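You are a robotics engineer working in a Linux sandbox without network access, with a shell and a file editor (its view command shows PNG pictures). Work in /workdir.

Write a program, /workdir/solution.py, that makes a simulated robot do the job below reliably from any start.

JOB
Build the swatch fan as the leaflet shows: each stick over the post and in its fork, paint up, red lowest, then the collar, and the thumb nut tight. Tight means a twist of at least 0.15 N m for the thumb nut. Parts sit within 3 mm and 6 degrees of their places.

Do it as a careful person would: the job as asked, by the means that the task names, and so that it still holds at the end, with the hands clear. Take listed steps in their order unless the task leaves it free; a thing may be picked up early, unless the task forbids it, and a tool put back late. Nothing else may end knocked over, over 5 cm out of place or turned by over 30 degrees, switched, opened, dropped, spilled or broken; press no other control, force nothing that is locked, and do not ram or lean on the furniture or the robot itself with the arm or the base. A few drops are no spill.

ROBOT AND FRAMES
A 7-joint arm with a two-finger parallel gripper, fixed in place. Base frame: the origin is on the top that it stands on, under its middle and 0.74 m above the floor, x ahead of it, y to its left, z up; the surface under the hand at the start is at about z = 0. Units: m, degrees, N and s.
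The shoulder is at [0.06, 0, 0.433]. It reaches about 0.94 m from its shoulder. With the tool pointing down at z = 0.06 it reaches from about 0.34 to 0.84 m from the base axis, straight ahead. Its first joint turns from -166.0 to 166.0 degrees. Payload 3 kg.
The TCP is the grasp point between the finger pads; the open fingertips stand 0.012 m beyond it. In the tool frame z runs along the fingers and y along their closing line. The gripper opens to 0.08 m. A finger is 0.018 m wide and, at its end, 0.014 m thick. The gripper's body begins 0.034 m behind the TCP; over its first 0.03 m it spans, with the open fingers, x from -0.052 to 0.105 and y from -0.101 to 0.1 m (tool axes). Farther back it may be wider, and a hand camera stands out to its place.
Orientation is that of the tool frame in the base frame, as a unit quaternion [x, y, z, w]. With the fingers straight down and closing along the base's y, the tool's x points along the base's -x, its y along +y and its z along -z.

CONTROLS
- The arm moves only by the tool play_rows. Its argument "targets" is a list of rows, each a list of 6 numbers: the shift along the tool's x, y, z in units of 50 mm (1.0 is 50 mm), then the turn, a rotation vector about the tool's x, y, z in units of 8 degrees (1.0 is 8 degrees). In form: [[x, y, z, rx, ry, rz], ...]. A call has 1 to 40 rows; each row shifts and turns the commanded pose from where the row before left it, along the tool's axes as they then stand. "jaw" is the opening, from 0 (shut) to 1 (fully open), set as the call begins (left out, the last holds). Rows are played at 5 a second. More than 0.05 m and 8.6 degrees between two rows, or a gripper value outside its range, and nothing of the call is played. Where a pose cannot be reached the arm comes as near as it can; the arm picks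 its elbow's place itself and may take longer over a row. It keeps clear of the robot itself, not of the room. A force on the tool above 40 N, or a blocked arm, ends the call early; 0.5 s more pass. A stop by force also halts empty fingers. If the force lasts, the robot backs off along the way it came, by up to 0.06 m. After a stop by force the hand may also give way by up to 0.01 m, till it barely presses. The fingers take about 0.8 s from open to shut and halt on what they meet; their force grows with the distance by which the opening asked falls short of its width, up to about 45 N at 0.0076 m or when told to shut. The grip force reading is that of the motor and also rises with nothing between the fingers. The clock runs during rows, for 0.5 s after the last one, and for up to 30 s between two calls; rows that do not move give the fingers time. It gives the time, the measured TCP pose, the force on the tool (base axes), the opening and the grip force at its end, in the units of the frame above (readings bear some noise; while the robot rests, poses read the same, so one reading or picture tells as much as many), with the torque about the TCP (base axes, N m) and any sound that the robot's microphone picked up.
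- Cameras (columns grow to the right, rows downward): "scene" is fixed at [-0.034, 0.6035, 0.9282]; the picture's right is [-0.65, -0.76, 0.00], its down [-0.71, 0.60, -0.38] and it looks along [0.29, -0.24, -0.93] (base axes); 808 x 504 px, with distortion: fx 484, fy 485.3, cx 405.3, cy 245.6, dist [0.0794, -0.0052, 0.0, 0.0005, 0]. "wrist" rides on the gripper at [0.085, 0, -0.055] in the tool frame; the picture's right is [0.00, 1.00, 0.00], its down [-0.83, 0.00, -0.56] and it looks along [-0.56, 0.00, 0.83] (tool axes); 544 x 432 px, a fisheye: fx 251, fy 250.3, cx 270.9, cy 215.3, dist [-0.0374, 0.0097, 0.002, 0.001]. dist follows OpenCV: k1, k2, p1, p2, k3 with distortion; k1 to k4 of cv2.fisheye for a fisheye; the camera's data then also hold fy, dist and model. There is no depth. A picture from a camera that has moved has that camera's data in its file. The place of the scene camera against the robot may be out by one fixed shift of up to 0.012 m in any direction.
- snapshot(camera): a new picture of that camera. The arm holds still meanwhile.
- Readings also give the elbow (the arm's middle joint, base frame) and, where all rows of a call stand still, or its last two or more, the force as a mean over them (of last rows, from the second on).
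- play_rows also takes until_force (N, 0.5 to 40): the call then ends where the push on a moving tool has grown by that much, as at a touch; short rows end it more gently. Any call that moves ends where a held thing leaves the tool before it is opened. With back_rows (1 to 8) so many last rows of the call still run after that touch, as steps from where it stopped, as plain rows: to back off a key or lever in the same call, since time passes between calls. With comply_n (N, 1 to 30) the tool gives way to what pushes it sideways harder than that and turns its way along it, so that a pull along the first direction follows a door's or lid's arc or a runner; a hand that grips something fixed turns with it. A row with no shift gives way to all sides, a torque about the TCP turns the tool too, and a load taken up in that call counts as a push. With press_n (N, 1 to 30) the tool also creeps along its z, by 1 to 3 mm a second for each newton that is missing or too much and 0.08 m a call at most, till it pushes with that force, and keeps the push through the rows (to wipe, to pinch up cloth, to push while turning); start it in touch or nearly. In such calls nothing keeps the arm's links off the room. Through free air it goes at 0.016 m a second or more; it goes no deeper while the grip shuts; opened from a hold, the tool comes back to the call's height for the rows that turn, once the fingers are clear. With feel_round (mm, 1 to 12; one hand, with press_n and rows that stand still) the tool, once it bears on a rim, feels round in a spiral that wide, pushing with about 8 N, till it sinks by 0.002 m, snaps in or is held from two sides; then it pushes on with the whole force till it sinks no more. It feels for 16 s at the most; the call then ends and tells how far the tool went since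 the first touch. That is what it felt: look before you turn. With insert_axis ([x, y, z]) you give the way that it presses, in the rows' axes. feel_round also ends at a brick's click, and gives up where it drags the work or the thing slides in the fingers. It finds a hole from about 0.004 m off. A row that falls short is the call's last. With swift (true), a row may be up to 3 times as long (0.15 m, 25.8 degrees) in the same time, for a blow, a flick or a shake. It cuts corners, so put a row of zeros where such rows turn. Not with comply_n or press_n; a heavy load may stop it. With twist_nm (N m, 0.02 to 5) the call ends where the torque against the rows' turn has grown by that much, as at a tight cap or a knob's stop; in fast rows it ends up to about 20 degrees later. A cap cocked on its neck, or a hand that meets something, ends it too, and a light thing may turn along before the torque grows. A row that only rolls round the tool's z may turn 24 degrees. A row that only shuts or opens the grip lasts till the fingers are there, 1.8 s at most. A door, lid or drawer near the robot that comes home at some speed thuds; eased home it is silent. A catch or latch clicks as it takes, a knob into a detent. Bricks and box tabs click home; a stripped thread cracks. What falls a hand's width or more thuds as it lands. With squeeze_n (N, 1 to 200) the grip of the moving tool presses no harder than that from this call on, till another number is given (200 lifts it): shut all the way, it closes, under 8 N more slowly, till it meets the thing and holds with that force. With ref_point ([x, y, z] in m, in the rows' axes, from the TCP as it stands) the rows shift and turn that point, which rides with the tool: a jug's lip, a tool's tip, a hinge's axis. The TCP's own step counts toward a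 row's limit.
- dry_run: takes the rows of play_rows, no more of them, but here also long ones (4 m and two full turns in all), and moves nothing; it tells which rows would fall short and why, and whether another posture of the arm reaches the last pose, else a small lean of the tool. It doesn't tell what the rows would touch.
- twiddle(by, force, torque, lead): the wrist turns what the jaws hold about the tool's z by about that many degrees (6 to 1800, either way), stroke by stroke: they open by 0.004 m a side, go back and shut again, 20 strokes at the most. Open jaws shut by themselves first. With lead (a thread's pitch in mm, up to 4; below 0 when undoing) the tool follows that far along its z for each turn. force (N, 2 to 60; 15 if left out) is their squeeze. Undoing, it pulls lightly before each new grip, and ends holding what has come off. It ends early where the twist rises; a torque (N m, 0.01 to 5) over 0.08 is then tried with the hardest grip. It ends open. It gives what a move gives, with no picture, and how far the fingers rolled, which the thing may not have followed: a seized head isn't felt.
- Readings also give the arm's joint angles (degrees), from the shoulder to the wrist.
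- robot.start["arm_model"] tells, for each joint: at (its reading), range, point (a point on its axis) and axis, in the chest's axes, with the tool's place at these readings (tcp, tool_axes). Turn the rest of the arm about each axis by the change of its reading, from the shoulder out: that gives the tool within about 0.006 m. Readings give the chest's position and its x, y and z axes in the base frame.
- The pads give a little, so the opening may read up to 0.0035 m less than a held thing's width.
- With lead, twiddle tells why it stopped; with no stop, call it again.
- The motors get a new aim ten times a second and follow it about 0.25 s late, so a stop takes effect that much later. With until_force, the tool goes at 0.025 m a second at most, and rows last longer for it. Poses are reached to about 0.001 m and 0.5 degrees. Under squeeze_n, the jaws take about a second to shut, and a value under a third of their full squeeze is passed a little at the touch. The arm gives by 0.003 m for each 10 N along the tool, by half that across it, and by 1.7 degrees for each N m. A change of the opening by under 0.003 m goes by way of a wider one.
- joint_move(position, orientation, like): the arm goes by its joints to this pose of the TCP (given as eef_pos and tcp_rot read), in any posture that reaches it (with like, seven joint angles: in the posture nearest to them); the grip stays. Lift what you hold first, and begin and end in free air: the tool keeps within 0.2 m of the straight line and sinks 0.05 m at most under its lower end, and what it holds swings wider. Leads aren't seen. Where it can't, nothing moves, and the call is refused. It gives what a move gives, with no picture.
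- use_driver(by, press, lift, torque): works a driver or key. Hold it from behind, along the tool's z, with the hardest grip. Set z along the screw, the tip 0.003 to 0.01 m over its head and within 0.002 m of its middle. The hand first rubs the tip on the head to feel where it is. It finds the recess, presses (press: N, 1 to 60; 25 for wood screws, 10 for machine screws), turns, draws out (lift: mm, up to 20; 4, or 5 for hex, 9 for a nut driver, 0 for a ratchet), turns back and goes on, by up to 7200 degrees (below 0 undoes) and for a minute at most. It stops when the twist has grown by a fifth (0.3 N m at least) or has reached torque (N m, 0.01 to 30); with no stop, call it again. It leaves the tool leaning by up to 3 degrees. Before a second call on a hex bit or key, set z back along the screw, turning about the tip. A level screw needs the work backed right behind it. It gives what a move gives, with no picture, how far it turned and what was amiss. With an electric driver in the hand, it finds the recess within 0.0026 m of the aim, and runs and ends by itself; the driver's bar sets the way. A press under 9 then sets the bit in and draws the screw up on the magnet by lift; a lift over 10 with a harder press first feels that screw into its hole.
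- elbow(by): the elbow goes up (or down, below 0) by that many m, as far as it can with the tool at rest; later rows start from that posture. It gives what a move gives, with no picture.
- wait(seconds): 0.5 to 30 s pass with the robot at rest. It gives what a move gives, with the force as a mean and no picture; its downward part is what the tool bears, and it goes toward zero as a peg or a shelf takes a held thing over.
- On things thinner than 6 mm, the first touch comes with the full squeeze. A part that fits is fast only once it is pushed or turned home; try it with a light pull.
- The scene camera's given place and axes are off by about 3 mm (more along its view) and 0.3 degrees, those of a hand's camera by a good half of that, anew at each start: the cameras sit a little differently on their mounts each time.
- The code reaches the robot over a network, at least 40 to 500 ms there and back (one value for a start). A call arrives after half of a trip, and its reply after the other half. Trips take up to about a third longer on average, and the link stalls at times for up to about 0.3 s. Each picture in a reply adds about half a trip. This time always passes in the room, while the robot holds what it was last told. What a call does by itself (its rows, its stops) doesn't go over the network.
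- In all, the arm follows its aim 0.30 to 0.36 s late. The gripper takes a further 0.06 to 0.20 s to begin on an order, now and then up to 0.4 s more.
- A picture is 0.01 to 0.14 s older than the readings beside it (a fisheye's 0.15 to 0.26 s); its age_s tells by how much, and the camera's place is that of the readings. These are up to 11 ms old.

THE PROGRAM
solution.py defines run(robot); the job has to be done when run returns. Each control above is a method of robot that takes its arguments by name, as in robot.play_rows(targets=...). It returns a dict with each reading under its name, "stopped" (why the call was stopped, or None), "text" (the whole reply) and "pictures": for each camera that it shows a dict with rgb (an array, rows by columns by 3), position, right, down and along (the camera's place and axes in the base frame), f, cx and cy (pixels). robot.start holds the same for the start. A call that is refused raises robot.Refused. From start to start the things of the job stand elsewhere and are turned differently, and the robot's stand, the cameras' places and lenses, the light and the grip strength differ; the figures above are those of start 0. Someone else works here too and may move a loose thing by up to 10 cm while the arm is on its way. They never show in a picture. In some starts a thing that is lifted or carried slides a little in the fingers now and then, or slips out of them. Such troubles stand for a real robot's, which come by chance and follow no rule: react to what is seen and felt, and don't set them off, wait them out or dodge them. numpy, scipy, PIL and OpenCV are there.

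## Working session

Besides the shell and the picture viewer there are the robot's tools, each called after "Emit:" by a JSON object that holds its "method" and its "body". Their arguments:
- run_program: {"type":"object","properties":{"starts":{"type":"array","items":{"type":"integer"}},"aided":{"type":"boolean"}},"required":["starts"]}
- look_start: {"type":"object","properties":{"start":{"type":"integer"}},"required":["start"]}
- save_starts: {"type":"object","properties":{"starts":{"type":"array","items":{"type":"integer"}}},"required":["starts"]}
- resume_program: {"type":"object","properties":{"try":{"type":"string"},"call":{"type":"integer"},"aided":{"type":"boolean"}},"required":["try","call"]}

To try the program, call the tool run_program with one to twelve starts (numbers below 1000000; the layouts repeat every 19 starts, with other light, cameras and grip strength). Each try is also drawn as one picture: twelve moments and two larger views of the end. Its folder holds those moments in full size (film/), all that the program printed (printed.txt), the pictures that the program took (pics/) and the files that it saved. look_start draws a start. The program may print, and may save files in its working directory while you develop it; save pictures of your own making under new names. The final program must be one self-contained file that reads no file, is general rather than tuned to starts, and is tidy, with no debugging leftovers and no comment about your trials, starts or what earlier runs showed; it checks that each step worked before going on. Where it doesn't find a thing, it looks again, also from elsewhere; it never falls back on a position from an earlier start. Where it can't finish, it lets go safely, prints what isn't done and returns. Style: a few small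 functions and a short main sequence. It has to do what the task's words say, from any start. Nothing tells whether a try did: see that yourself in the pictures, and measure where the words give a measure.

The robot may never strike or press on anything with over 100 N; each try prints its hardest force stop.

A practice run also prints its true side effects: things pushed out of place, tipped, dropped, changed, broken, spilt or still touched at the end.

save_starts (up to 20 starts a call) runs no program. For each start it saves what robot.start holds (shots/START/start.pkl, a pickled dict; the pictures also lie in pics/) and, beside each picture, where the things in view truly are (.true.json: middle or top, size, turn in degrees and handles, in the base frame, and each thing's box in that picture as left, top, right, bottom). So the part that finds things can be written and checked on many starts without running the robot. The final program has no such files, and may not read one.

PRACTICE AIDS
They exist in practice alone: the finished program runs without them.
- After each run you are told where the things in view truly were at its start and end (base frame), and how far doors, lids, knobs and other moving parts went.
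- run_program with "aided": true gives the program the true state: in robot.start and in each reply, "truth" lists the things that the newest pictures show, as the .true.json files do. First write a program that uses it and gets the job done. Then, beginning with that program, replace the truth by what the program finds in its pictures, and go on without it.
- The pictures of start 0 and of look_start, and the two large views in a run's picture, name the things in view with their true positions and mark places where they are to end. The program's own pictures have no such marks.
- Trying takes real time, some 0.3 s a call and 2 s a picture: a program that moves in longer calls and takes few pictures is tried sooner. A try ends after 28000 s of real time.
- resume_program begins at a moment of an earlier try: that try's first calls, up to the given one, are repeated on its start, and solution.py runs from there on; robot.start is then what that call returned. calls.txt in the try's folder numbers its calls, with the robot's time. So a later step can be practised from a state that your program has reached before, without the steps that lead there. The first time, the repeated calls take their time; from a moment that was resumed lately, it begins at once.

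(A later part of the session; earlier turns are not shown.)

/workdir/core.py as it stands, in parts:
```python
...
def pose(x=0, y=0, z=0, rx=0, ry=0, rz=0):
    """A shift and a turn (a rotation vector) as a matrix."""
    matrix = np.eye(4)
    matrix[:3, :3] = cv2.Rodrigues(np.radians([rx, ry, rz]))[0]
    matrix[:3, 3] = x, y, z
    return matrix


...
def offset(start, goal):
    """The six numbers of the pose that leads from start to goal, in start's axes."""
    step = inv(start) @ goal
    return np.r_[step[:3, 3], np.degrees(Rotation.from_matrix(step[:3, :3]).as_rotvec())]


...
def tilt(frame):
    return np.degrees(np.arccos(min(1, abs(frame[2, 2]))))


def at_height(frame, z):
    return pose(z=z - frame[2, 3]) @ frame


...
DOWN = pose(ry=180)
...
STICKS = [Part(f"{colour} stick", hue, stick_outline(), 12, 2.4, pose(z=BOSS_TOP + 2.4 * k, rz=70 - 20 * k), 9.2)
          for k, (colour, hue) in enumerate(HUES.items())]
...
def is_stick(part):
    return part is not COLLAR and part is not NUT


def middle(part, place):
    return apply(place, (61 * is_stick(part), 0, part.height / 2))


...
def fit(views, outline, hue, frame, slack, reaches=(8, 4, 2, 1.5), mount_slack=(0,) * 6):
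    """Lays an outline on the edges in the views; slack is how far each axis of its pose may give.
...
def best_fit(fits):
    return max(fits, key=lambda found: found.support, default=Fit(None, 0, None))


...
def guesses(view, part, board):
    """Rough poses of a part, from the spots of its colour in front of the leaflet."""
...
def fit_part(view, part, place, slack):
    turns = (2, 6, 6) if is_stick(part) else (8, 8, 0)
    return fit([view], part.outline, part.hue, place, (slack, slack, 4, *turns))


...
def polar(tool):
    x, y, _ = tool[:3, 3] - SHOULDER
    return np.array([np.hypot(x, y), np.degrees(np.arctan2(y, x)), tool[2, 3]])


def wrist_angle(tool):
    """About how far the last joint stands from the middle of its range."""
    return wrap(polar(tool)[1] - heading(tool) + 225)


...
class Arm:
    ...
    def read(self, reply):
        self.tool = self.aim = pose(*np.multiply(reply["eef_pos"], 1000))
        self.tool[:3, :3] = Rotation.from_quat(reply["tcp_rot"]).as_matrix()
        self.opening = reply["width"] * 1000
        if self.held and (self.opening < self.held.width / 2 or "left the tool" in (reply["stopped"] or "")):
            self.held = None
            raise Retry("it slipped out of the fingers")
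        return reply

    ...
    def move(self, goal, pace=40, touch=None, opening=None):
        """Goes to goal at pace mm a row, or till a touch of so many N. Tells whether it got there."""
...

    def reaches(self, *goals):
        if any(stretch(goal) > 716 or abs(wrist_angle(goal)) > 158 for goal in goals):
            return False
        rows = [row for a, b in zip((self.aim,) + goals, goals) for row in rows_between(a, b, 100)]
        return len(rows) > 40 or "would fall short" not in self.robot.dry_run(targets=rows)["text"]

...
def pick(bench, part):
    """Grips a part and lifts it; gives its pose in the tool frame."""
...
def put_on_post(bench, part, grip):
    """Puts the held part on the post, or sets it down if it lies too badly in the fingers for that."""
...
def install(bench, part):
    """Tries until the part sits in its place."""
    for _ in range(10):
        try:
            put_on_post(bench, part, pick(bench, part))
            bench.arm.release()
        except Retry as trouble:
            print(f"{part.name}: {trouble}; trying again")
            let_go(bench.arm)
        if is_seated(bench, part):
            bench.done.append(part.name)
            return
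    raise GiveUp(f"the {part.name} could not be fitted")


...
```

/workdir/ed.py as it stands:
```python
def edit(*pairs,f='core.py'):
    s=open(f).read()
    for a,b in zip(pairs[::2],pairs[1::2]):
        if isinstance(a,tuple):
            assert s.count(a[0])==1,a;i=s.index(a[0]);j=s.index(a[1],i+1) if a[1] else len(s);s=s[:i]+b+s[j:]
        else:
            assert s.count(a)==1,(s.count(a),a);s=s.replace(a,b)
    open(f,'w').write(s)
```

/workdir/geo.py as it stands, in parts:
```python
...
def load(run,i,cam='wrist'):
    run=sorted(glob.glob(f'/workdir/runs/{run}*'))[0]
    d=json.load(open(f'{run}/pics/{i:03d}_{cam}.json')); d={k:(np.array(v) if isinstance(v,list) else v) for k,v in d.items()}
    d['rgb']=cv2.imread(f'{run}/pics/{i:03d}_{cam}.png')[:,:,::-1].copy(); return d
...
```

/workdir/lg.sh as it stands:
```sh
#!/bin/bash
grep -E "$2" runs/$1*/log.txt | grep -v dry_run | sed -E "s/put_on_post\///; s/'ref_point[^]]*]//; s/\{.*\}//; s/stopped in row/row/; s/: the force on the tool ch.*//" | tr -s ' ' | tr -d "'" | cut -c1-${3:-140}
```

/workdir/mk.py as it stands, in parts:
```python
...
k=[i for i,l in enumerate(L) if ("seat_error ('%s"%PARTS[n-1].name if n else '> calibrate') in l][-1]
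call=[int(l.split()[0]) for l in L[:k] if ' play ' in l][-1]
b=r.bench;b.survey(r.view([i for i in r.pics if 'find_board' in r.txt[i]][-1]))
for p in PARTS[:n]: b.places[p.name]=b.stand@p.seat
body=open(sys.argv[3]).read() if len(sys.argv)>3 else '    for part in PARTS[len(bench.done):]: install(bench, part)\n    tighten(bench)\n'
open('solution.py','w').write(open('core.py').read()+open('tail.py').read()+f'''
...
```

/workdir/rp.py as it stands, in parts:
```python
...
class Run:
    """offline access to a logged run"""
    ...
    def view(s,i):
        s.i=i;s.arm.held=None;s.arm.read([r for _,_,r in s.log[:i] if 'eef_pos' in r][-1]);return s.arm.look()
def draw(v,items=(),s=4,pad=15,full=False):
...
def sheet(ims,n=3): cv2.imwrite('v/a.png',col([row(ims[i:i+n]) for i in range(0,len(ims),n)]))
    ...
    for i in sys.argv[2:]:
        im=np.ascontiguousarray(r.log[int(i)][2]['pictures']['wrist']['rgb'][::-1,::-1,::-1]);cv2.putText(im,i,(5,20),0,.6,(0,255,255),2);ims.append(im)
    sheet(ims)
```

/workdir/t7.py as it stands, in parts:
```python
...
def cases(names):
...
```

Emit:
{"method": "run_program", "body": {"starts": [22,24,33,34,36,37], "aided": true}}

```text
start 22: the program ran to its end; ended at 182 s after 165 calls; force stops 0; side effects: none; picture: runs/015_start22/film.png
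truly, at the start (base frame, m): red swatch stick middle [0.143, -0.276, 0.021], turned 180.0 degrees; orange swatch stick middle [0.591, -0.276, 0.021], turned 180.0 degrees; yellow swatch stick middle [0.235, -0.276, 0.021], turned 180.0 degrees; green swatch stick middle [0.683, -0.276, 0.021], turned 180.0 degrees; teal swatch stick middle [0.097, -0.276, 0.021], turned 180.0 degrees; blue swatch stick middle [0.545, -0.276, 0.021], turned 180.0 degrees; purple swatch stick middle [0.637, -0.276, 0.021], turned 180.0 degrees; pink swatch stick middle [0.189, -0.276, 0.021], turned 180.0 degrees; gold collar middle [0.756, -0.227, 0.004], turned -70.0 degrees; thumb nut middle [0.476, -0.168, 0.015], turned 40.0 degrees; swatch stand middle [0.39, -0.31, 0.037], turned 180.0 degrees; black work board middle [0.39, -0.265, 0.009], turned 180.0 degrees; leaflet middle [0.343, -0.542, 0.133], turned -178.0 degrees
truly, at the end (base frame, m): red swatch stick middle [0.385, -0.302, 0.037], turned 57.0 degrees; orange swatch stick middle [0.591, -0.276, 0.021], turned 180.0 degrees; yellow swatch stick middle [0.235, -0.276, 0.021], turned 180.0 degrees; green swatch stick middle [0.683, -0.276, 0.021], turned 180.0 degrees; teal swatch stick middle [0.097, -0.276, 0.021], turned 180.0 degrees; blue swatch stick middle [0.545, -0.276, 0.021], turned 180.0 degrees; purple swatch stick middle [0.637, -0.276, 0.021], turned 180.0 degrees; pink swatch stick middle [0.189, -0.276, 0.021], turned 180.0 degrees; gold collar middle [0.756, -0.227, 0.004], turned -70.0 degrees; thumb nut middle [0.476, -0.168, 0.015], turned 40.0 degrees; swatch stand middle [0.39, -0.31, 0.037], turned -180.0 degrees; black work board middle [0.39, -0.265, 0.009], turned -180.0 degrees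; leaflet middle [0.343, -0.542, 0.133], turned -178.0 degrees
DROP 31 red stick 10 12 [38. -7. 39.] 55 11
red stick: drop; trying again
red stick: the hand finds no room for it; trying again
red stick: the fingers did not get it; trying again
red stick: the arm did not get through; trying again
red stick: the arm did not get through; trying again
red stick: the arm did not get through; trying again
red stick: the arm did not get through; trying again
red stick: the arm did not get through; trying again
red stick: the arm did not get through; trying again
red stick: the arm did not get through; trying again
Stopped: the red stick could not be fitted. Not fitted: red stick, orange stick, yellow stick, green stick, teal stick, blue stick, purple stick, pink stick, collar, thumb nut.
calls 166 time 181.8

start 24: the program ran to its end; ended at 226 s after 152 calls; force stops 0; side effects: none; picture: runs/015_start24/film.png
truly, at the start (base frame, m): red swatch stick middle [0.402, -0.059, 0.021], turned -135.0 degrees; orange swatch stick middle [0.719, 0.258, 0.021], turned -135.0 degrees; yellow swatch stick middle [0.467, 0.006, 0.021], turned -135.0 degrees; green swatch stick middle [0.784, 0.323, 0.021], turned -135.0 degrees; teal swatch stick middle [0.37, -0.091, 0.021], turned -135.0 degrees; blue swatch stick middle [0.687, 0.225, 0.021], turned -135.0 degrees; purple swatch stick middle [0.752, 0.29, 0.021], turned -135.0 degrees; pink swatch stick middle [0.435, -0.026, 0.021], turned -135.0 degrees; gold collar middle [0.398, 0.06, 0.01], turned -92.0 degrees; thumb nut middle [0.301, -0.008, 0.015], turned -150.0 degrees; pink towel middle [0.271, -0.241, 0.027], its own corners [[0.3, -0.139, 0.003], [0.295, -0.27, 0.003], [0.152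, -0.246, 0.006], [0.39, -0.201, 0.003]], 21% lying open; swatch stand middle [0.601, 0.092, 0.037], turned -135.0 degrees; leaflet middle [0.752, -0.083, 0.133], turned -135.0 degrees; black work board middle [0.569, 0.124, 0.009], turned -135.0 degrees
truly, at the end (base frame, m): red swatch stick middle [0.627, 0.146, 0.039], turned -65.0 degrees; orange swatch stick middle [0.634, 0.126, 0.041], turned -85.0 degrees; yellow swatch stick middle [0.631, 0.105, 0.043], turned -105.0 degrees; green swatch stick middle [0.702, 0.178, 0.007], turned 48.0 degrees; teal swatch stick middle [0.37, -0.091, 0.021], turned -135.0 degrees; blue swatch stick middle [0.686, 0.226, 0.021], turned -135.0 degrees; purple swatch stick middle [0.752, 0.29, 0.021], turned -135.0 degrees; pink swatch stick middle [0.435, -0.026, 0.021], turned -135.0 degrees; gold collar middle [0.398, 0.06, 0.01], turned -92.0 degrees; thumb nut middle [0.301, -0.008, 0.015], turned -150.0 degrees; black work board middle [0.569, 0.124, 0.009], turned -135.0 degrees; swatch stand middle [0.601, 0.092, 0.037], turned -135.0 degrees; leaflet middle [0.752, -0.083, 0.133], turned -135.0 degrees
DROP 31 red stick 8 12 [ 37. -82.  62.] 40 5
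red stick: drop; trying again
DROP 125 green stick 7 11 [ 48. 130.   7.] -177 179
green stick: drop; trying again
Stopped: the green stick was not found. Not fitted: green stick, teal stick, blue stick, purple stick, pink stick, collar, thumb nut.
calls 153 time 226.2

start 33: the program ran to its end; ended at 706 s after 458 calls; force stops 0; side effects: none; picture: runs/015_start33/film.png
truly, at the start (base frame, m): red swatch stick middle [0.326, 0.143, 0.021], turned -90.0 degrees; orange swatch stick middle [0.326, 0.591, 0.021], turned -90.0 degrees; yellow swatch stick middle [0.326, 0.235, 0.021], turned -90.0 degrees; green swatch stick middle [0.326, 0.683, 0.021], turned -90.0 degrees; teal swatch stick middle [0.326, 0.097, 0.021], turned -90.0 degrees; blue swatch stick middle [0.326, 0.545, 0.021], turned -90.0 degrees; purple swatch stick middle [0.326, 0.637, 0.021], turned -90.0 degrees; pink swatch stick middle [0.326, 0.189, 0.021], turned -90.0 degrees; gold collar middle [0.424, 0.628, 0.01], turned 64.0 degrees; thumb nut middle [0.186, 0.45, 0.015], turned 94.0 degrees; swatch stand middle [0.36, 0.39, 0.037], turned -90.0 degrees; black work board middle [0.315, 0.39, 0.009], turned -90.0 degrees; leaflet middle [0.592, 0.424, 0.133], turned -91.0 degrees
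truly, at the end (base frame, m): red swatch stick middle [0.34, 0.447, 0.038], turned -20.0 degrees; orange swatch stick middle [0.358, 0.437, 0.041], turned -40.0 degrees; yellow swatch stick middle [0.372, 0.421, 0.043], turned -60.0 degrees; green swatch stick middle [0.379, 0.401, 0.046], turned -80.0 degrees; teal swatch stick middle [0.38, 0.38, 0.048], turned -100.0 degrees; blue swatch stick middle [0.372, 0.36, 0.05], turned -120.0 degrees; purple swatch stick middle [0.358, 0.343, 0.053], turned -140.0 degrees; pink swatch stick middle [0.34, 0.333, 0.055], turned -159.0 degrees; gold collar middle [0.319, 0.39, 0.059], turned 66.0 degrees; thumb nut middle [0.33, 0.434, 0.047], turned -78.0 degrees; black work board middle [0.315, 0.39, 0.009], turned -90.0 degrees; swatch stand middle [0.359, 0.39, 0.037], turned -90.0 degrees; leaflet middle [0.592, 0.424, 0.133], turned -91.0 degrees
DROP 55 orange stick 1 10 [  4. 202.  21.] 0 0
orange stick: drop; trying again
DROP 102 yellow stick 5 8 [ 34. -78.  63.] 13 10
yellow stick: drop; trying again
DROP 177 teal stick 2 12 [   4. -293.   21.] -1 0
teal stick: drop; trying again
DROP 223 blue stick 1 8 [  5. 156.  21.] 0 0
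blue stick: drop; trying again
DROP 343 thumb nut 4 7 [-66.  67.  15.] -84 180
thumb nut: drop; trying again
thumb nut: it is no longer where it was; trying again
Stopped: the thumb nut was not found. Not fitted: thumb nut.
calls 459 time 706.4

start 34: the program ran to its end; ended at 231 s after 157 calls; force stops 0; side effects: none; picture: runs/015_start34/film.png
truly, at the start (base frame, m): red swatch stick middle [0.402, -0.059, 0.021], turned -135.0 degrees; orange swatch stick middle [0.719, 0.258, 0.021], turned -135.0 degrees; yellow swatch stick middle [0.467, 0.006, 0.021], turned -135.0 degrees; green swatch stick middle [0.784, 0.323, 0.021], turned -135.0 degrees; teal swatch stick middle [0.37, -0.091, 0.021], turned -135.0 degrees; blue swatch stick middle [0.687, 0.225, 0.021], turned -135.0 degrees; purple swatch stick middle [0.752, 0.29, 0.021], turned -135.0 degrees; pink swatch stick middle [0.435, -0.026, 0.021], turned -135.0 degrees; gold collar middle [0.479, 0.196, 0.01], turned 41.0 degrees; thumb nut middle [0.515, 0.274, 0.015], turned 119.0 degrees; black work board middle [0.569, 0.124, 0.009], turned -135.0 degrees; swatch stand middle [0.601, 0.092, 0.037], turned -135.0 degrees; leaflet middle [0.763, -0.071, 0.133], turned -135.0 degrees
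truly, at the end (base frame, m): red swatch stick middle [0.628, 0.146, 0.039], turned -65.0 degrees; orange swatch stick middle [0.634, 0.126, 0.041], turned -85.0 degrees; yellow swatch stick middle [0.631, 0.109, 0.048], turned -15.0 degrees; green swatch stick middle [0.784, 0.323, 0.021], turned -135.0 degrees; teal swatch stick middle [0.37, -0.091, 0.021], turned -135.0 degrees; blue swatch stick middle [0.687, 0.225, 0.021], turned -135.0 degrees; purple swatch stick middle [0.752, 0.29, 0.021], turned -135.0 degrees; pink swatch stick middle [0.435, -0.026, 0.021], turned -135.0 degrees; gold collar middle [0.479, 0.196, 0.01], turned 41.0 degrees; thumb nut middle [0.515, 0.274, 0.015], turned 119.0 degrees; black work board middle [0.569, 0.124, 0.009], turned -135.0 degrees; swatch stand middle [0.601, 0.092, 0.037], turned -135.0 degrees; leaflet middle [0.763, -0.071, 0.133], turned -135.0 degrees
DROP 55 orange stick 0 10 [  8. 198.  21.] 0 0
orange stick: drop; trying again
DROP 101 yellow stick 7 8 [48. -7. 42.] 20 31
yellow stick: drop; trying again
yellow stick: it slipped out of the fingers; trying again
Stopped: the yellow stick was not found. Not fitted: yellow stick, green stick, teal stick, blue stick, purple stick, pink stick, collar, thumb nut.
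calls 158 time 230.9

start 36: the program ran to its end; ended at 583 s after 371 calls; force stops 0; side effects: none; picture: runs/015_start36/film.png
truly, at the start (base frame, m): red swatch stick middle [0.367, -0.023, 0.021], turned -135.0 degrees; orange swatch stick middle [0.684, 0.293, 0.021], turned -135.0 degrees; yellow swatch stick middle [0.432, 0.042, 0.021], turned -135.0 degrees; green swatch stick middle [0.749, 0.359, 0.021], turned -135.0 degrees; teal swatch stick middle [0.334, -0.056, 0.021], turned -135.0 degrees; blue swatch stick middle [0.651, 0.261, 0.021], turned -135.0 degrees; purple swatch stick middle [0.716, 0.326, 0.021], turned -135.0 degrees; pink swatch stick middle [0.4, 0.009, 0.021], turned -135.0 degrees; gold collar middle [0.48, -0.054, 0.01], turned 170.0 degrees; thumb nut middle [0.53, 0.31, 0.015], turned 139.0 degrees; pink towel middle [0.236, -0.206, 0.027], its own corners [[0.264, -0.104, 0.003], [0.26, -0.234, 0.003], [0.117, -0.211, 0.006], [0.355, -0.166, 0.003]], 21% lying open; leaflet middle [0.746, -0.021, 0.133], turned -136.0 degrees; swatch stand middle [0.566, 0.127, 0.037], turned -135.0 degrees; black work board middle [0.534, 0.159, 0.009], turned -135.0 degrees
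truly, at the end (base frame, m): red swatch stick middle [0.592, 0.181, 0.038], turned -65.0 degrees; orange swatch stick middle [0.599, 0.161, 0.041], turned -85.0 degrees; yellow swatch stick middle [0.596, 0.14, 0.043], turned -105.0 degrees; green swatch stick middle [0.588, 0.121, 0.046], turned -125.0 degrees; teal swatch stick middle [0.572, 0.106, 0.048], turned -146.0 degrees; blue swatch stick middle [0.554, 0.097, 0.051], turned -165.0 degrees; purple swatch stick middle [0.532, 0.096, 0.053], turned 175.0 degrees; pink swatch stick middle [0.512, 0.1, 0.055], turned 155.0 degrees; gold collar middle [0.511, 0.013, 0.01], turned 169.0 degrees; thumb nut middle [0.53, 0.31, 0.015], turned 139.0 degrees; swatch stand middle [0.566, 0.127, 0.037], turned -135.0 degrees; black work board middle [0.534, 0.159, 0.009], turned -135.0 degrees; leaflet middle [0.746, -0.021, 0.133], turned -136.0 degrees
DROP 129 teal stick 4 12 [  26. -257.   21.] -2 0
teal stick: drop; trying again
DROP 175 blue stick 7 8 [53.  3. 51.] -24 11
blue stick: drop; trying again
DROP 223 purple stick 10 11 [ 48. -11.  53.] -46 10
purple stick: drop; trying again
DROP 299 collar 5 9 [  85. -117.   10.] -56 0
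collar: drop; trying again
collar: the hand finds no room for it; trying again
collar: the hand finds no room for it; trying again
collar: the hand finds no room for it; trying again
collar: the hand finds no room for it; trying again
collar: the hand finds no room for it; trying again
collar: the hand finds no room for it; trying again
collar: the hand finds no room for it; trying again
collar: the hand finds no room for it; trying again
collar: the hand finds no room for it; trying again
Stopped: the collar could not be fitted. Not fitted: collar, thumb nut.
calls 372 time 583.1

start 37: the program ran to its end; ended at 818 s after 455 calls; force stops 0; side effects: none; picture: runs/015_start37/film.png
truly, at the start (base frame, m): red swatch stick middle [0.326, 0.193, 0.021], turned -90.0 degrees; orange swatch stick middle [0.326, 0.641, 0.021], turned -90.0 degrees; yellow swatch stick middle [0.326, 0.285, 0.021], turned -90.0 degrees; green swatch stick middle [0.326, 0.733, 0.021], turned -90.0 degrees; teal swatch stick middle [0.326, 0.147, 0.021], turned -90.0 degrees; blue swatch stick middle [0.326, 0.595, 0.021], turned -90.0 degrees; purple swatch stick middle [0.326, 0.687, 0.021], turned -90.0 degrees; pink swatch stick middle [0.326, 0.239, 0.021], turned -90.0 degrees; gold collar middle [0.235, 0.295, 0.01], turned -20.0 degrees; thumb nut middle [0.167, 0.337, 0.015], turned 126.0 degrees; pink towel middle [0.362, -0.029, 0.027], its own corners [[0.31, 0.063, 0.003], [0.399, -0.032, 0.003], [0.282, -0.116, 0.006], [0.418, 0.084, 0.003]], 21% lying open; leaflet middle [0.591, 0.457, 0.133], turned -92.0 degrees; swatch stand middle [0.36, 0.44, 0.037], turned -90.0 degrees
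truly, at the end (base frame, m): red swatch stick middle [0.341, 0.497, 0.039], turned -19.0 degrees; orange swatch stick middle [0.36, 0.487, 0.041], turned -39.0 degrees; yellow swatch stick middle [0.373, 0.47, 0.044], turned -59.0 degrees; green swatch stick middle [0.38, 0.45, 0.046], turned -79.0 degrees; teal swatch stick middle [0.381, 0.429, 0.048], turned -99.0 degrees; blue swatch stick middle [0.374, 0.409, 0.051], turned -120.0 degrees; purple swatch stick middle [0.36, 0.393, 0.053], turned -140.0 degrees; pink swatch stick middle [0.342, 0.382, 0.056], turned -160.0 degrees; thumb nut middle [0.32, 0.439, 0.072], turned 124.0 degrees; swatch stand middle [0.36, 0.439, 0.037], turned -90.0 degrees; black work board middle [0.315, 0.44, 0.009], turned -90.0 degrees; leaflet middle [0.591, 0.457, 0.133], turned -92.0 degrees
DROP 55 orange stick 8 10 [51. 95. 36.] 57 27
orange stick: drop; trying again
orange stick: the fingers did not get it; trying again
DROP 157 yellow stick 5 8 [ 32. -77.  62.] 12 0
yellow stick: drop; trying again
DROP 276 purple stick 5 11 [ 30. 156.  21.] -15 0
purple stick: drop; trying again
DROP 326 pink stick 3 12 [   4. -199.   21.] -1 0
pink stick: drop; trying again
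DROP 373 collar 2 8 [ -85. -146.   10.] 68 0
collar: drop; trying again
DROP 418 thumb nut 2 8 [-153. -103.   15.] -144 0
thumb nut: drop; trying again
The fan is built and the thumb nut is tight.
calls 456 time 818.0
```

```bash
cd /workdir && ./lg.sh 015_start22 "." 150 | sed -n '37,85p' | grep -v -E "snapshot|track_stand"; python3 rp.py 015_start22 $(grep snapshot runs/015_start22/log.txt | awk '$1>31{print $1}' | sed -n '2p;3p;6p')
```

```text
 > seat_error (red stick, [None], stand, [ 0.7 0.8 0. 0. 0. -0.3])
37 pick/find/look_over play 11 t=60 [ 143.2 -310.6 128.1] F [-0.1, -1.0, 0.1] w 60.5 
40 pick/find/look_over play 10 t=64 [ 408.5 -352.2 130.2] F [0.0, -0.1, 0.7] w 60.5 
 > first_free (red stick, place, [ 4.4 -57.4 24.5 4.3 -9.1 55.5], tool, [43.5 -0. 45.7 4.3 -9.1 55.5])
43 pick play 11 t=69 [ 385.9 -310. 92.2] F [0.0, 0.3, 0.6] w 22.6 
44 pick play 4 t=70 [ 385.7 -309.9 75.9] F [0.5, 0.0, -0.6] w 22.6 
 > first_free (red stick, place, [ 5. -56. 25.6 4.2 -10.1 55.3], tool, [ 24.6 -28.5 40.8 9.7 -7.2 55.8])
47 pick play 4 t=72 [ 385.3 -309.8 91.2] F [1.1, 0.1, 0.8] w 22.6 
48 pick play 3 t=74 [ 354.5 -292.8 91.8] F [0.2, 0.9, 0.1] w 22.6 
49 pick play 4 t=75 [ 355.5 -293.1 70.1] F [-0.6, 0.0, 0.2] w 22.6 
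 > first_free (red stick, place, [ 5.5 -54.8 25.2 3.7 -10.5 55.1], tool, [ 17.8 -36.6 38.7 3.7 -10.5 55.1])
52 pick play 4 t=78 [ 357. -293.8 90.8] F [-0.1, 0.6, -0.6] w 22.6 
53 pick play 3 t=79 [ 349.6 -284.2 91.4] F [-0.4, -1.0, -0.4] w 22.6 
54 pick play 4 t=80 [ 349.4 -284.1 68.4] F [-0.3, 0.0, 0.1] w 22.6 
56 pick play 4 t=82 [ 351. -285.7 58.6] F [0.0, 0.2, 0.4] w 22.6 
57 pick play 11 t=86 [ 353.5 -288. 38.8] F [0.6, 0.5, 0.4] w 22.6 
58 pick play 3 t=87 [ 353.5 -288. 38.7] F [0.4, 0.6, -0.1] w 10.8 
59 pick play 7 t=90 [ 353.1 -288.2 68.7] F [0.0, 0.5, -0.8] w 10.8 
 > in_hand (red stick, [-25.3 -0.5 -8.2 -0.1 -0.2 -0.1])
61 let_go play 38 t=93 [ 353.6 -288. 38.5] F [-0.2, 0.2, 1.1] w 10.8 row 14
62 let_go play 3 t=95 [ 353.6 -288.1 39.5] F [0.4, -0.6, -0.4] w 10.8 
63 let_go play 3 t=96 [ 353.5 -288.1 39.4] F [-0.2, 0.2, -0.7] w 21.3 
64 let_go play 8 t=99 [ 353.2 -288. 118.1] F [0.0, 0.1, 0.7] w 21.3 
65 is_seated/seat_error play 6 t=101 [ 433.2 -285.7 105.9] F [-0.1, -0.4, 0.2] w 21.3 
 > seat_error (red stick, [None], stand, [ 0.4 1. 0. 0. 0. -0.3])
69 pick/find/look_over play 11 t=105 [ 384.9 -332.2 129.2] F [0.7, -0.3, -0.6] w 60.0 
 > first_free (red stick, place, [ 4.7 -57.4 24.5 5.2 -10.4 55.7], tool, [ 24.1 -29.9 40.1 10.7 -7.5 56.3])
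72 pick play 11 t=110 [ 354.2 -293.6 91.5] F [-0.2, -1.2, 0.1] w 22.0 
73 pick play 4 t=111 [ 353.5 -293.7 70.2] F [-0.7, 1.3, -0.1] w 22.0 
 > first_free (red stick, place, [ 5.2 -55.4 26. 3.9 -9.7 54.9], tool, [ 25.1 -28. 40.9 9.5 -6.9 55.4])
76 pick play 4 t=113 [ 358. -294.6 60.7] F [-0.2, -0.3, 0.5] w 22.0 
77 pick play 11 t=116 [ 360.9 -295.2 44.6] F [0.2, -1.3, 0.1] w 22.0 row 9
78 pick play 3 t=118 [ 361.3 -294.7 49.4] F [-0.5, 2.8, 13.4] w 4.0 
79 let_go play 3 t=120 [ 360.8 -295.2 51.4] F [1.2, 0.2, -0.5] w 14.3 
80 let_go play 7 t=122 [ 361.2 -295.2 115.7] F [0.1, 0.0, 0.0] w 14.3 
81 is_seated/seat_error play 6 t=124 [ 433.4 -285.2 102.5] F [0.0, -0.1, 0.3] w 14.3 
```

View /workdir/v/a.png

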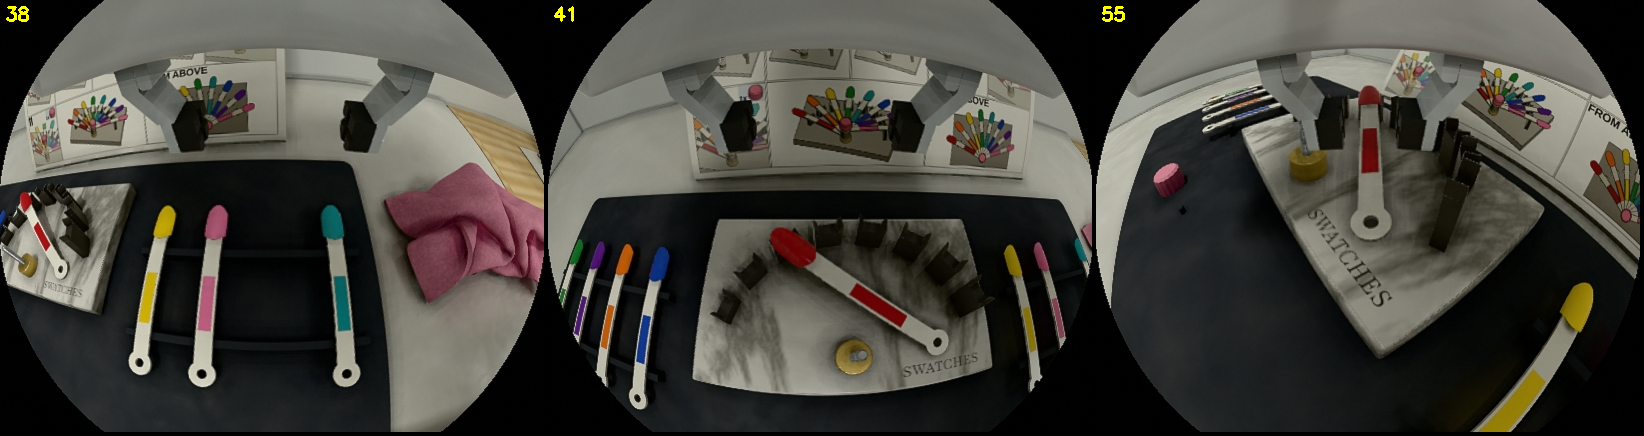

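```bash
cd /workdir && ./lg.sh 015_start22 "^(8[6-9]|9[0-8]) " 120 | grep -v snapshot; echo; ./lg.sh 015_start34 "." 130 | sed -n '/^110 /,/^130 /p' | grep -v -E "snapshot|track_stand"; echo; ./lg.sh 015_start33 "." 130 | sed -n '/^350 /,$p' | grep -E "first_free|in_hand|seat_error \(|play (14|9) |let_go" | head -14; cat > t9.py <<'E'
from rp import *
ims=[]
for n,k in (('015_start34',(112,118,135)),('015_start33',(352,356,364))):
    r=Run(n)
    for i in k:
        i=min(j for j in r.pics if j>=i);im=np.ascontiguousarray(r.log[i][2]['pictures']['wrist']['rgb'][::-1,::-1,::-1][50:,60:-60]);cv2.putText(im,str(i),(5,20),0,.6,(0,255,255),2);ims.append(im)
sheet(ims,3)
E
python3 t9.py
```

```text
93 pick/find/look_over play 7 t=131 [ 383.8 -331.5 127.5] F [0.4, -0.5, -0.5] w 59.6 SHORT
94 let_go play 3 t=133 [ 383.8 -331.5 127.5] F [-0.1, 0.2, 0.2] w 69.6 
95 let_go play 3 t=134 [ 383.8 -331.5 127.5] F [0.1, -0.8, 0.4] w 69.6 
96 is_seated/seat_error play 11 t=137 [ 432.6 -286.9 105.6] F [0.0, 0.4, -0.1] w 69.6 

110 pick/find/look_over play 8 t=154 [597.4 99.3 300.3] F [-0.5, -0.5, -0.7] w 59.6 
113 pick/find/look_over play 7 t=159 [624.5 58.5 131. ] F [0.3, 0.3, 0.3] w 59.6 
 > first_free (yellow stick, place, [ -6.1 -34. 25.2 2.8 -13.4 25.7], tool, [ 35.6 -13.7 45.9 2.8 -13.4 25.7])
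116 pick play 7 t=162 [579.1 91.9 90.7] F [0.1, -0.4, 0.7] w 21.8 
117 pick play 4 t=164 [580.7 91.7 74.5] F [0.0, 0.3, 0.7] w 21.8 
 > first_free (yellow stick, place, [ -5.4 -33.3 27.4 1.8 -12.3 25.2], tool, [ 36.9 -13. 47.1 1.8 -12.3 25.2])
120 pick play 4 t=165 [584.7 90.4 66.6] F [-0.6, 0.4, 1.0] w 21.8 
121 pick play 11 t=168 [588.1 88.7 46.6] F [1.0, 0.1, -0.4] w 21.8 
122 pick play 3 t=170 [588.1 88.7 46.6] F [0.7, 1.3, 0.4] w 10.3 
123 pick play 7 t=172 [588.8 88.1 76.8] F [0.5, 0.4, -0.2] w 10.3 
 > in_hand (yellow stick, [-48.4 1.1 -8.7 -0.3 -0.1 -0.4])
125 put_on_post/hover play 3 t=174 [588.8 88.8 91.1] F [-0.4, -0.2, 0.4] w 10.3 
126 put_on_post/hover play 5 t=176 [618.4 107.9 91. ] F [-0.3, -0.4, -0.6] w 10.0 
 > in_hand (yellow stick, [-48. 1.2 -10.2 -0.4 -0.6 -0.4])
128 put_on_post/slip_over/touch_post play 6 t=178 [618.7 107.2 81.1] F [-0.2, 0.0, -0.4] w 10.0 
129 put_on_post/slip_over/touch_post play 13 t=180 [619.8 107.7 74. ] F [0.7, 0.1, -0.6] w 10.0 row 9
130 put_on_post/slip_over play 5 t=196 [621.1 109.7 62. ] F [-0.3, 0.5, 1.1] w 1.8 row 5: it sank and bears again, or is held from

 > first_free (thumb nut, place, [-65.3 67.5 8.4 0.1 0. 0. ], tool, [-65.3 67.5 24.4 0. -0. 0. ])
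358 let_go play 3 t=518 [255.3 457.3 54.8] F [0.1, 0.1, -0.8] w 46.0 
359 let_go play 7 t=521 [254. 457.2 118.2] F [0.1, -0.5, 0.5] w 46.0 
 > seat_error (thumb nut, [None], stand, [0.9 0.3 0. 0. 0. 0.1])
 > first_free (thumb nut, place, [-65.3 157.2 8.9 -1.1 -0.2 0. ], tool, [-65.3 157.3 24.9 0. -0. 0. ])
 > first_free (thumb nut, place, [-65.3 157.5 8.2 -0.5 0.1 -0. ], tool, [-65.3 157.6 24.2 0. -0. 0. ])
 > in_hand (thumb nut, [ 0.7 0.6 -15.8 -0.6 -0. -0. ])
 > in_hand (thumb nut, [ 1.3 0.5 -16.1 -0.6 0.3 -0. ])
383 put_on_post/start_thread play 14 t=554 [321.8 389.9 85.7] F [-1.2, -1.5, 6.4] w 24.3 
384 put_on_post/start_thread play 9 t=556 [321.9 389.7 87.6] F [1.5, 0.2, -0.3] w 24.3 
385 put_on_post/start_thread/touch_post play 14 t=560 [322.6 391.2 85.6] F [0.2, 0.7, 2.5] w 24.3 
387 put_on_post/start_thread play 14 t=564 [321.4 389.7 85.9] F [-0.6, 1.1, 2.3] w 24.3 
388 put_on_post/start_thread play 9 t=567 [321.7 389.7 87.7] F [-0.1, 0.8, 0.0] w 24.3 
389 put_on_post/start_thread/touch_post play 14 t=570 [320.7 390.9 85.7] F [0.6, 0.2, 1.7] w 24.3 
```

View /workdir/v/a.png

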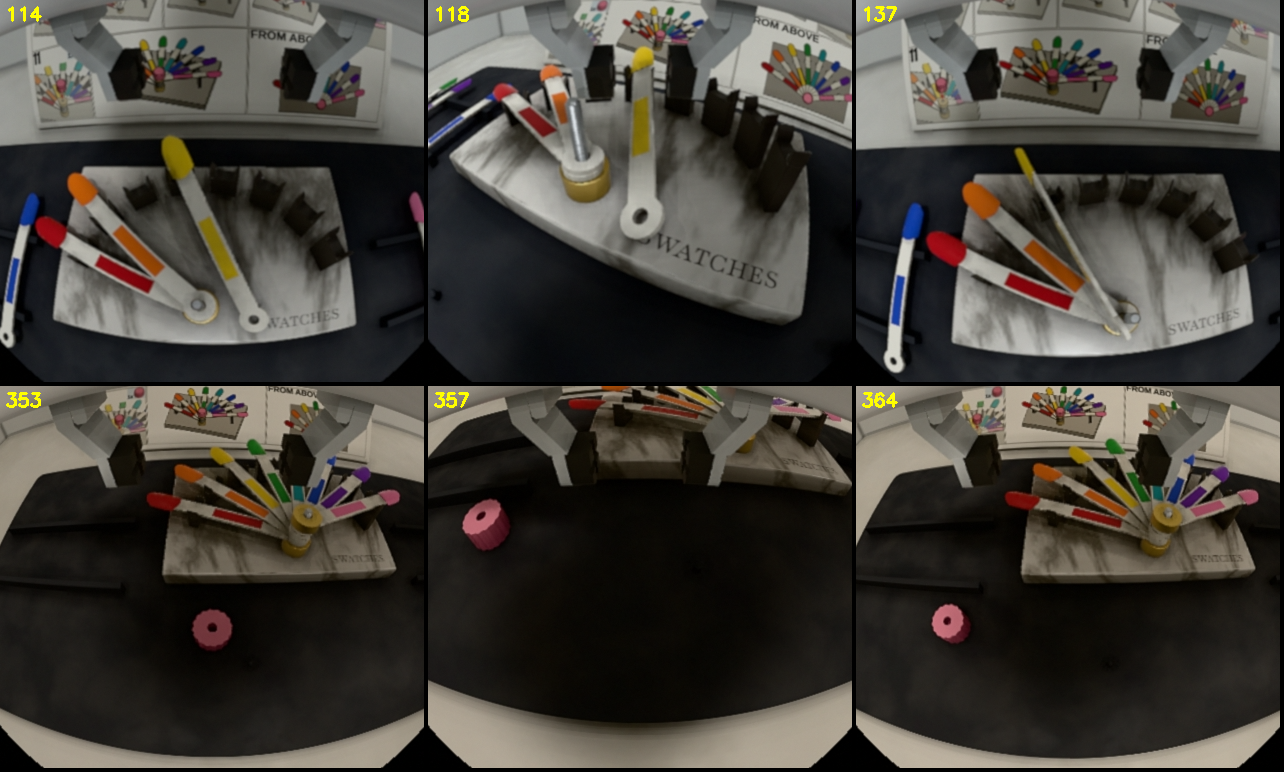

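```bash
cd /workdir && python3 - <<'E'
import pickle
l=pickle.load(open('runs/015_start22/log.pkl','rb'));t=l[93][2]['text'];print([x for x in t.split('\n') if 'reach' in x or 'joint ang' in x]);print(l[0][2]['arm_model']['range']);print(l[92][2]['text'][:200])
for i in (40,69,81,90,93,96):
    print(i,l[i][2].get('joint angles'))
E
grep -c SHORT runs/01[23]*/log.txt | grep -v ":0"; grep -h SHORT runs/01[23]*/log.txt | cut -c1-100 | head
```

```text
['joint angles: [-54.0, 42.2, 12.1, 106.1, 164.8, -32.6, -122.3]', 'out of reach, approached as far as the arm can: row 1 (row 1: joint 5, 6 at its end (1 is at the shoulder); short by 0.037 m and 1.0 degrees)']
[[-164.0, 164.0], [-99.0, 99.0], [-164.0, 164.0], [6.0, 174.0], [-164.0, 164.0], [-33.0, 179.0], [-209.0, 119.0]]
would fall short: row 1, 2 (row 1: joint 5, 6 at its end (1 is at the shoulder); short by 0.092 m and 1.0 degrees; another posture of the arm reaches the last pose)
40 [-0.1, 35.7, -38.8, 132.5, 51.5, 27.8, 8.7]
69 [-54.0, 42.2, 12.2, 105.8, 164.8, -32.9, -122.2]
81 [-45.9, 46.9, 13.1, 102.5, 161.6, -32.9, -181.0]
90 None
93 [-54.0, 42.2, 12.1, 106.1, 164.8, -32.6, -122.3]
96 [-45.6, 46.3, 11.8, 102.6, 164.1, -32.6, -183.4]
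```

```bash
cd /workdir && python3 - <<'E'
import pickle,glob,numpy as np
np.set_printoptions(linewidth=200,suppress=True)
l=pickle.load(open('runs/015_start22/log.pkl','rb'))
for i in (40,43,44,48,53,64,65): print(i,l[i][2].get('joint angles'),l[i][2]['elbow'])
for d in sorted(glob.glob('runs/01[23]*')):
    l=pickle.load(open(d+'/log.pkl','rb'));J=np.array([r['joint angles']+[r['elbow'][2]*1000] for _,_,r in l if 'joint angles' in r])
    print(d[9:],J.min(0)[[2,4,5,6,7]].round(),J.max(0)[[2,4,5,6]].round(),end=' |\n')
E
```

```text
40 [-0.1, 35.7, -38.8, 132.5, 51.5, 27.8, 8.7] [0.2982, -0.0506, 0.6497]
43 [-30.6, 32.2, -1.6, 138.3, 74.1, -0.1, -71.6] [0.2623, -0.1226, 0.6531]
44 [-35.3, 35.5, 3.1, 135.5, 79.5, -2.6, -78.1] [0.2679, -0.1446, 0.6422]
48 [-44.3, 29.9, 8.6, 140.2, 91.7, 1.5, -94.8] [0.2334, -0.1528, 0.6639]
53 [-34.1, 31.8, 1.8, 136.2, 115.7, -3.0, -114.0] [0.2586, -0.13, 0.6566]
64 [-56.5, 29.8, 24.6, 139.2, 100.3, -13.7, -103.2] [0.2093, -0.1655, 0.6692]
65 [-46.9, 46.5, 13.9, 102.8, 161.6, -33.0, -181.3] [0.2691, -0.1907, 0.594]
start20 [-19. -23. -18.  -8. 368.] [ 17.  34.  68. 120.] |
start21 [-32. -16. -31. -31. 414.] [ 29.  58.  60. 108.] |
start23 [-21. -29. -18. -27. 372.] [ 17.  35.  66. 118.] |
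start25 [-28. -14. -29. -15. 382.] [ 40.  66.  59. 107.] |
start28 [-19. -12. -20.  -1. 361.] [  9.  34.  66. 119.] |
start31 [-43. -16. -24. -19. 374.] [ 24.  56.  56. 106.] |
start22 [-54. -23.   3. -84. 442.] [ -5. 123.  52. 103.] |
start24 [-27. -12. -33.  -7. 376.] [ 25.  46.  54. 108.] |
start26 [-23. -19. -19.  -3. 378.] [ 14.  43.  54. 109.] |
start27 [-18. -28. -18.   2. 374.] [ 22.  33.  66. 119.] |
start29 [-25. -36. -19. -38. 377.] [ 32.  43.  54. 114.] |
start30 [-22. -26. -20. -22. 379.] [ 19.  43.  53. 109.] |
start32 [-23. -20. -22.  -1. 375.] [ 14.  44.  54. 107.] |
start33 [-19. -16. -26.  -7. 462.] [ 10.  45.  50. 115.] |
start34 [-24.  -6. -19.  -8. 373.] [ 11.  45.  54. 108.] |
start35 [-23. -12. -20.  -6. 374.] [ 12.  43.  54. 107.] |
start36 [-40. -14. -28. -13. 398.] [ 24.  54.  62. 109.] |
start37 [-17. -31. -23. -16. 394.] [ 26.  37.  61. 116.] |
```

```bash
cd /workdir && python3 - <<'E'
import pickle,glob,numpy as np
l=pickle.load(open('runs/013_start22/log.pkl','rb'));T={int(x.split()[0]):x.split()[1][-22:] for x in open('runs/013_start22/log.txt') if x[0].isdigit()}
print([(i,round(r['joint angles'][2]),round(r['joint angles'][4]),round(r['joint angles'][5])) for i,(_,_,r) in enumerate(l) if 'joint angles' in r and abs(r['joint angles'][4])>65][::3])
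E
python3 - <<'E'
from ed import edit
edit('''        self.opening = reply["width"] * 1000
''','''        self.opening, self.joints = reply["width"] * 1000, reply["joint angles"]
''',
'''    def reaches(self''','''    def unwind(self, free):
        """Takes the arm, at a pose in free air, out of a posture with the wrist turned over."""
        if abs(self.joints[4]) > 90:
            self.move(at_height(self.aim, 200))
            self.move(free)
            self.read(self.robot.joint_move(
                position=(free[:3, 3] / 1000).tolist(), orientation=Rotation.from_matrix(free[:3, :3]).as_quat().tolist(),
                like=[float(polar(free)[1]), 0, 0, 130, 0, 40, float(wrist_angle(free)) - 45]))

    def reaches(self''',
'''        try:
            put_on_post(bench, part, pick(bench, part))
''','''        try:
            bench.arm.unwind(bench.board @ pose(-100, 0, 330) @ DOWN)
            put_on_post(bench, part, pick(bench, part))
''')
edit("call=[int","call=int(sys.argv[4]) if len(sys.argv)>4 else [int","if len(sys.argv)>3 else","if len(sys.argv)>3 and sys.argv[3]!='-' else",f='mk.py')
E
echo "    install(bench, PARTS[len(bench.done)])" > one.txt; python3 mk.py 015_start22 0 one.txt 96
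```

```text
[(8, -38, 71, 20), (19, -20, 115, 13), (24, -21, 122, 17), (62, -37, 65, 15), (69, -22, 108, 14), (72, -22, 103, 13), (114, -29, 108, 14), (119, -28, 123, 23), (123, -29, 110, 14), (153, -24, 70, 15), (156, -24, 70, 15), (177, -28, 70, 18), (180, -26, 73, 17), (189, -15, 101, 7), (194, -19, 120, 14), (198, -15, 105, 6), (203, -21, 69, 13), (206, -22, 69, 13)]
runs/015_start22 96
```

Emit:
{"method": "resume_program", "body": {"try": "015_start22", "call": 96}}

```text
start 22: the program ran to its end; ended at 179 s after 25 calls; force stops 0; side effects: none; picture: runs/016_start22/film.png
truly, at the start (base frame, m): red swatch stick middle [0.143, -0.276, 0.021], turned 180.0 degrees; orange swatch stick middle [0.591, -0.276, 0.021], turned 180.0 degrees; yellow swatch stick middle [0.235, -0.276, 0.021], turned 180.0 degrees; green swatch stick middle [0.683, -0.276, 0.021], turned 180.0 degrees; teal swatch stick middle [0.097, -0.276, 0.021], turned 180.0 degrees; blue swatch stick middle [0.545, -0.276, 0.021], turned 180.0 degrees; purple swatch stick middle [0.637, -0.276, 0.021], turned 180.0 degrees; pink swatch stick middle [0.189, -0.276, 0.021], turned 180.0 degrees; gold collar middle [0.756, -0.227, 0.004], turned -70.0 degrees; thumb nut middle [0.476, -0.168, 0.015], turned 40.0 degrees; swatch stand middle [0.39, -0.31, 0.037], turned 180.0 degrees; black work board middle [0.39, -0.265, 0.009], turned 180.0 degrees; leaflet middle [0.343, -0.542, 0.133], turned -178.0 degrees
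truly, at the end (base frame, m): red swatch stick middle [0.385, -0.302, 0.037], turned 57.0 degrees; orange swatch stick middle [0.591, -0.276, 0.021], turned 180.0 degrees; yellow swatch stick middle [0.235, -0.276, 0.021], turned 180.0 degrees; green swatch stick middle [0.683, -0.276, 0.021], turned 180.0 degrees; teal swatch stick middle [0.097, -0.276, 0.021], turned 180.0 degrees; blue swatch stick middle [0.545, -0.276, 0.021], turned 180.0 degrees; purple swatch stick middle [0.637, -0.276, 0.021], turned 180.0 degrees; pink swatch stick middle [0.189, -0.276, 0.021], turned 180.0 degrees; gold collar middle [0.756, -0.227, 0.004], turned -70.0 degrees; thumb nut middle [0.476, -0.168, 0.015], turned 40.0 degrees; black work board middle [0.39, -0.265, 0.009], turned -180.0 degrees; swatch stand middle [0.39, -0.31, 0.037], turned -180.0 degrees; leaflet middle [0.343, -0.542, 0.133], turned -178.0 degrees
Traceback (most recent call last):
  File "solution.py", line 819, in run
    try: _run(_Proxy(robot))
         ~~~~^^^^^^^^^^^^^^^
  File "solution.py", line 830, in _run
    install(bench, PARTS[len(bench.done)])
    ~~~~~~~^^^^^^^^^^^^^^^^^^^^^^^^^^^^^^^
  File "solution.py", line 737, in install
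    put_on_post(bench, part, pick(bench, part))
                             ~~~~^^^^^^^^^^^^^
  File "solution.py", line 580, in pick
    bench.find(part)
    ~~~~~~~~~~^^^^^^
  File "solution.py", line 527, in find
    raise GiveUp(f"the {part.name} was not found")
<run_path>.GiveUp: the red stick was not found

calls 26 time 179.1
```

```bash
cd /workdir && python3 - <<'E'
from rp import *
r=Run('016')
for i in range(2,8): print(i,r.log[i][0],r.log[i][2].get('joint angles'),r.log[i][2].get('eef_pos'))
ims=[]
for i in r.pics[1:4]:
    v=r.view(i);G=list(guesses(v,STICKS[0],r.bench.board));f=best_fit(fit_part(v,STICKS[0],g,6) for g in G);print(i,len(G),f.support,G and offset(r.bench.board,f.frame))
    ims.append(draw(v,[(STICKS[0].outline,357,f.frame)] if G else [],1,full=True))
sheet(ims)
E
```

```text
2 play_rows [-46.0, 44.9, 12.4, 103.5, 164.0, -33.2, -183.1] [0.4316, -0.2856, 0.1151]
3 play_rows [-45.1, 36.9, 13.3, 111.1, 164.8, -32.5, -168.2] [0.4245, -0.2615, 0.1533]
4 joint_move [-43.5, -22.9, 17.2, 158.1, 9.6, 44.3, 55.4] [0.3902, -0.1704, 0.3299]
5 dry_run None None
6 play_rows [-74.0, 13.2, -0.5, 167.3, 5.0, -0.7, 10.7] [0.1369, -0.3103, 0.1301]
7 snapshot None None
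7 0 0 []
10 8 0.37815126050420167 [   0.93 -345.3    73.97   15.86   20.15  -65.56]
13 0 0 []
```

View /workdir/v/a.png

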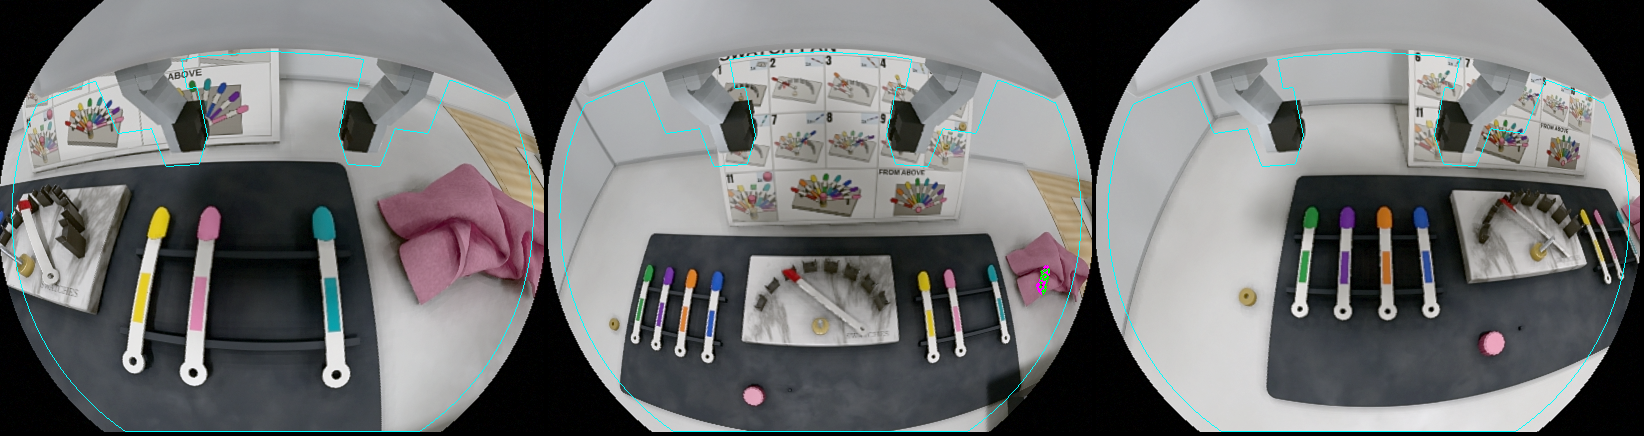

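```bash
cd /workdir && cat > t9.py <<'E'
from t7 import *
for n,i,kind,p,v,T,r in cases(['015_start'+s for s in '34 37 36 22 24'.split()]):
    o=offset(r.bench.board,T)
    if kind=='pre' and is_stick(p) and (o[2]>21 or o[2]<15 or tilt(T)>3):
        a=fit_part(v,p,T,1);F=[fit([v],p.outline,p.hue,T@pose(rx=x),(1,1,4,s,6,6)) for s,x in((8,0),(8,-25),(8,25))]
        print(n[9:],i,p.name[:4],'%.2f %.0f'%(a.support,tilt(a.frame)),*['| %.2f roll %.0f tilt %.0f z %.0f'%(f.support,offset(T,f.frame)[3],tilt(f.frame),middle(p,f.frame)[2]) for f in F])
E
python3 t9.py; ./lg.sh 015_start37 "." 130 | sed -n '/^60 /,/^125 /p' | grep -E "first_free|in_hand|pick play (11|10|3) "
```

```text
34 118 yell 0.57 13 | 0.82 roll -24 tilt 27 z 41 | 0.78 roll -27 tilt 31 z 41 | 0.49 roll 13 tilt 17 z 41
37 69 oran 0.95 26 | 0.95 roll 1 tilt 26 z 36 | 0.94 roll -2 tilt 26 z 36 | 0.93 roll 4 tilt 26 z 36
37 74 oran 0.95 27 | 0.94 roll 1 tilt 27 z 37 | 0.94 roll -5 tilt 28 z 37 | 0.93 roll 5 tilt 27 z 37
37 93 oran 0.99 26 | 0.99 roll 1 tilt 26 z 35 | 0.98 roll -2 tilt 26 z 35 | 0.98 roll 4 tilt 26 z 35
37 98 oran 0.94 26 | 0.96 roll 0 tilt 26 z 34 | 0.92 roll -5 tilt 26 z 34 | 0.93 roll 7 tilt 26 z 34
37 170 yell 0.88 0 | 0.88 roll 0 tilt 0 z 62 | 0.88 roll -7 tilt 7 z 62 | 0.92 roll 5 tilt 5 z 62
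36 189 blue 0.97 4 | 0.97 roll -7 tilt 9 z 49 | 0.97 roll -12 tilt 13 z 49 | 0.96 roll 6 tilt 6 z 49
36 240 purp 0.95 5 | 0.94 roll -4 tilt 7 z 52 | 0.94 roll -11 tilt 14 z 52 | 0.92 roll 7 tilt 7 z 52
22 45 red  0.97 11 | 0.97 roll -2 tilt 11 z 38 | 0.97 roll -7 tilt 13 z 38 | 0.97 roll 6 tilt 12 z 38
22 50 red  0.96 11 | 0.96 roll -2 tilt 12 z 37 | 0.93 roll -7 tilt 14 z 37 | 0.91 roll 4 tilt 11 z 37
22 74 red  0.92 11 | 0.92 roll -4 tilt 12 z 37 | 0.87 roll -8 tilt 14 z 38 | 0.86 roll 4 tilt 11 z 37
24 44 red  0.94 4 | 0.93 roll 1 tilt 4 z 61 | 0.94 roll -6 tilt 7 z 61 | 0.95 roll 5 tilt 7 z 61
```

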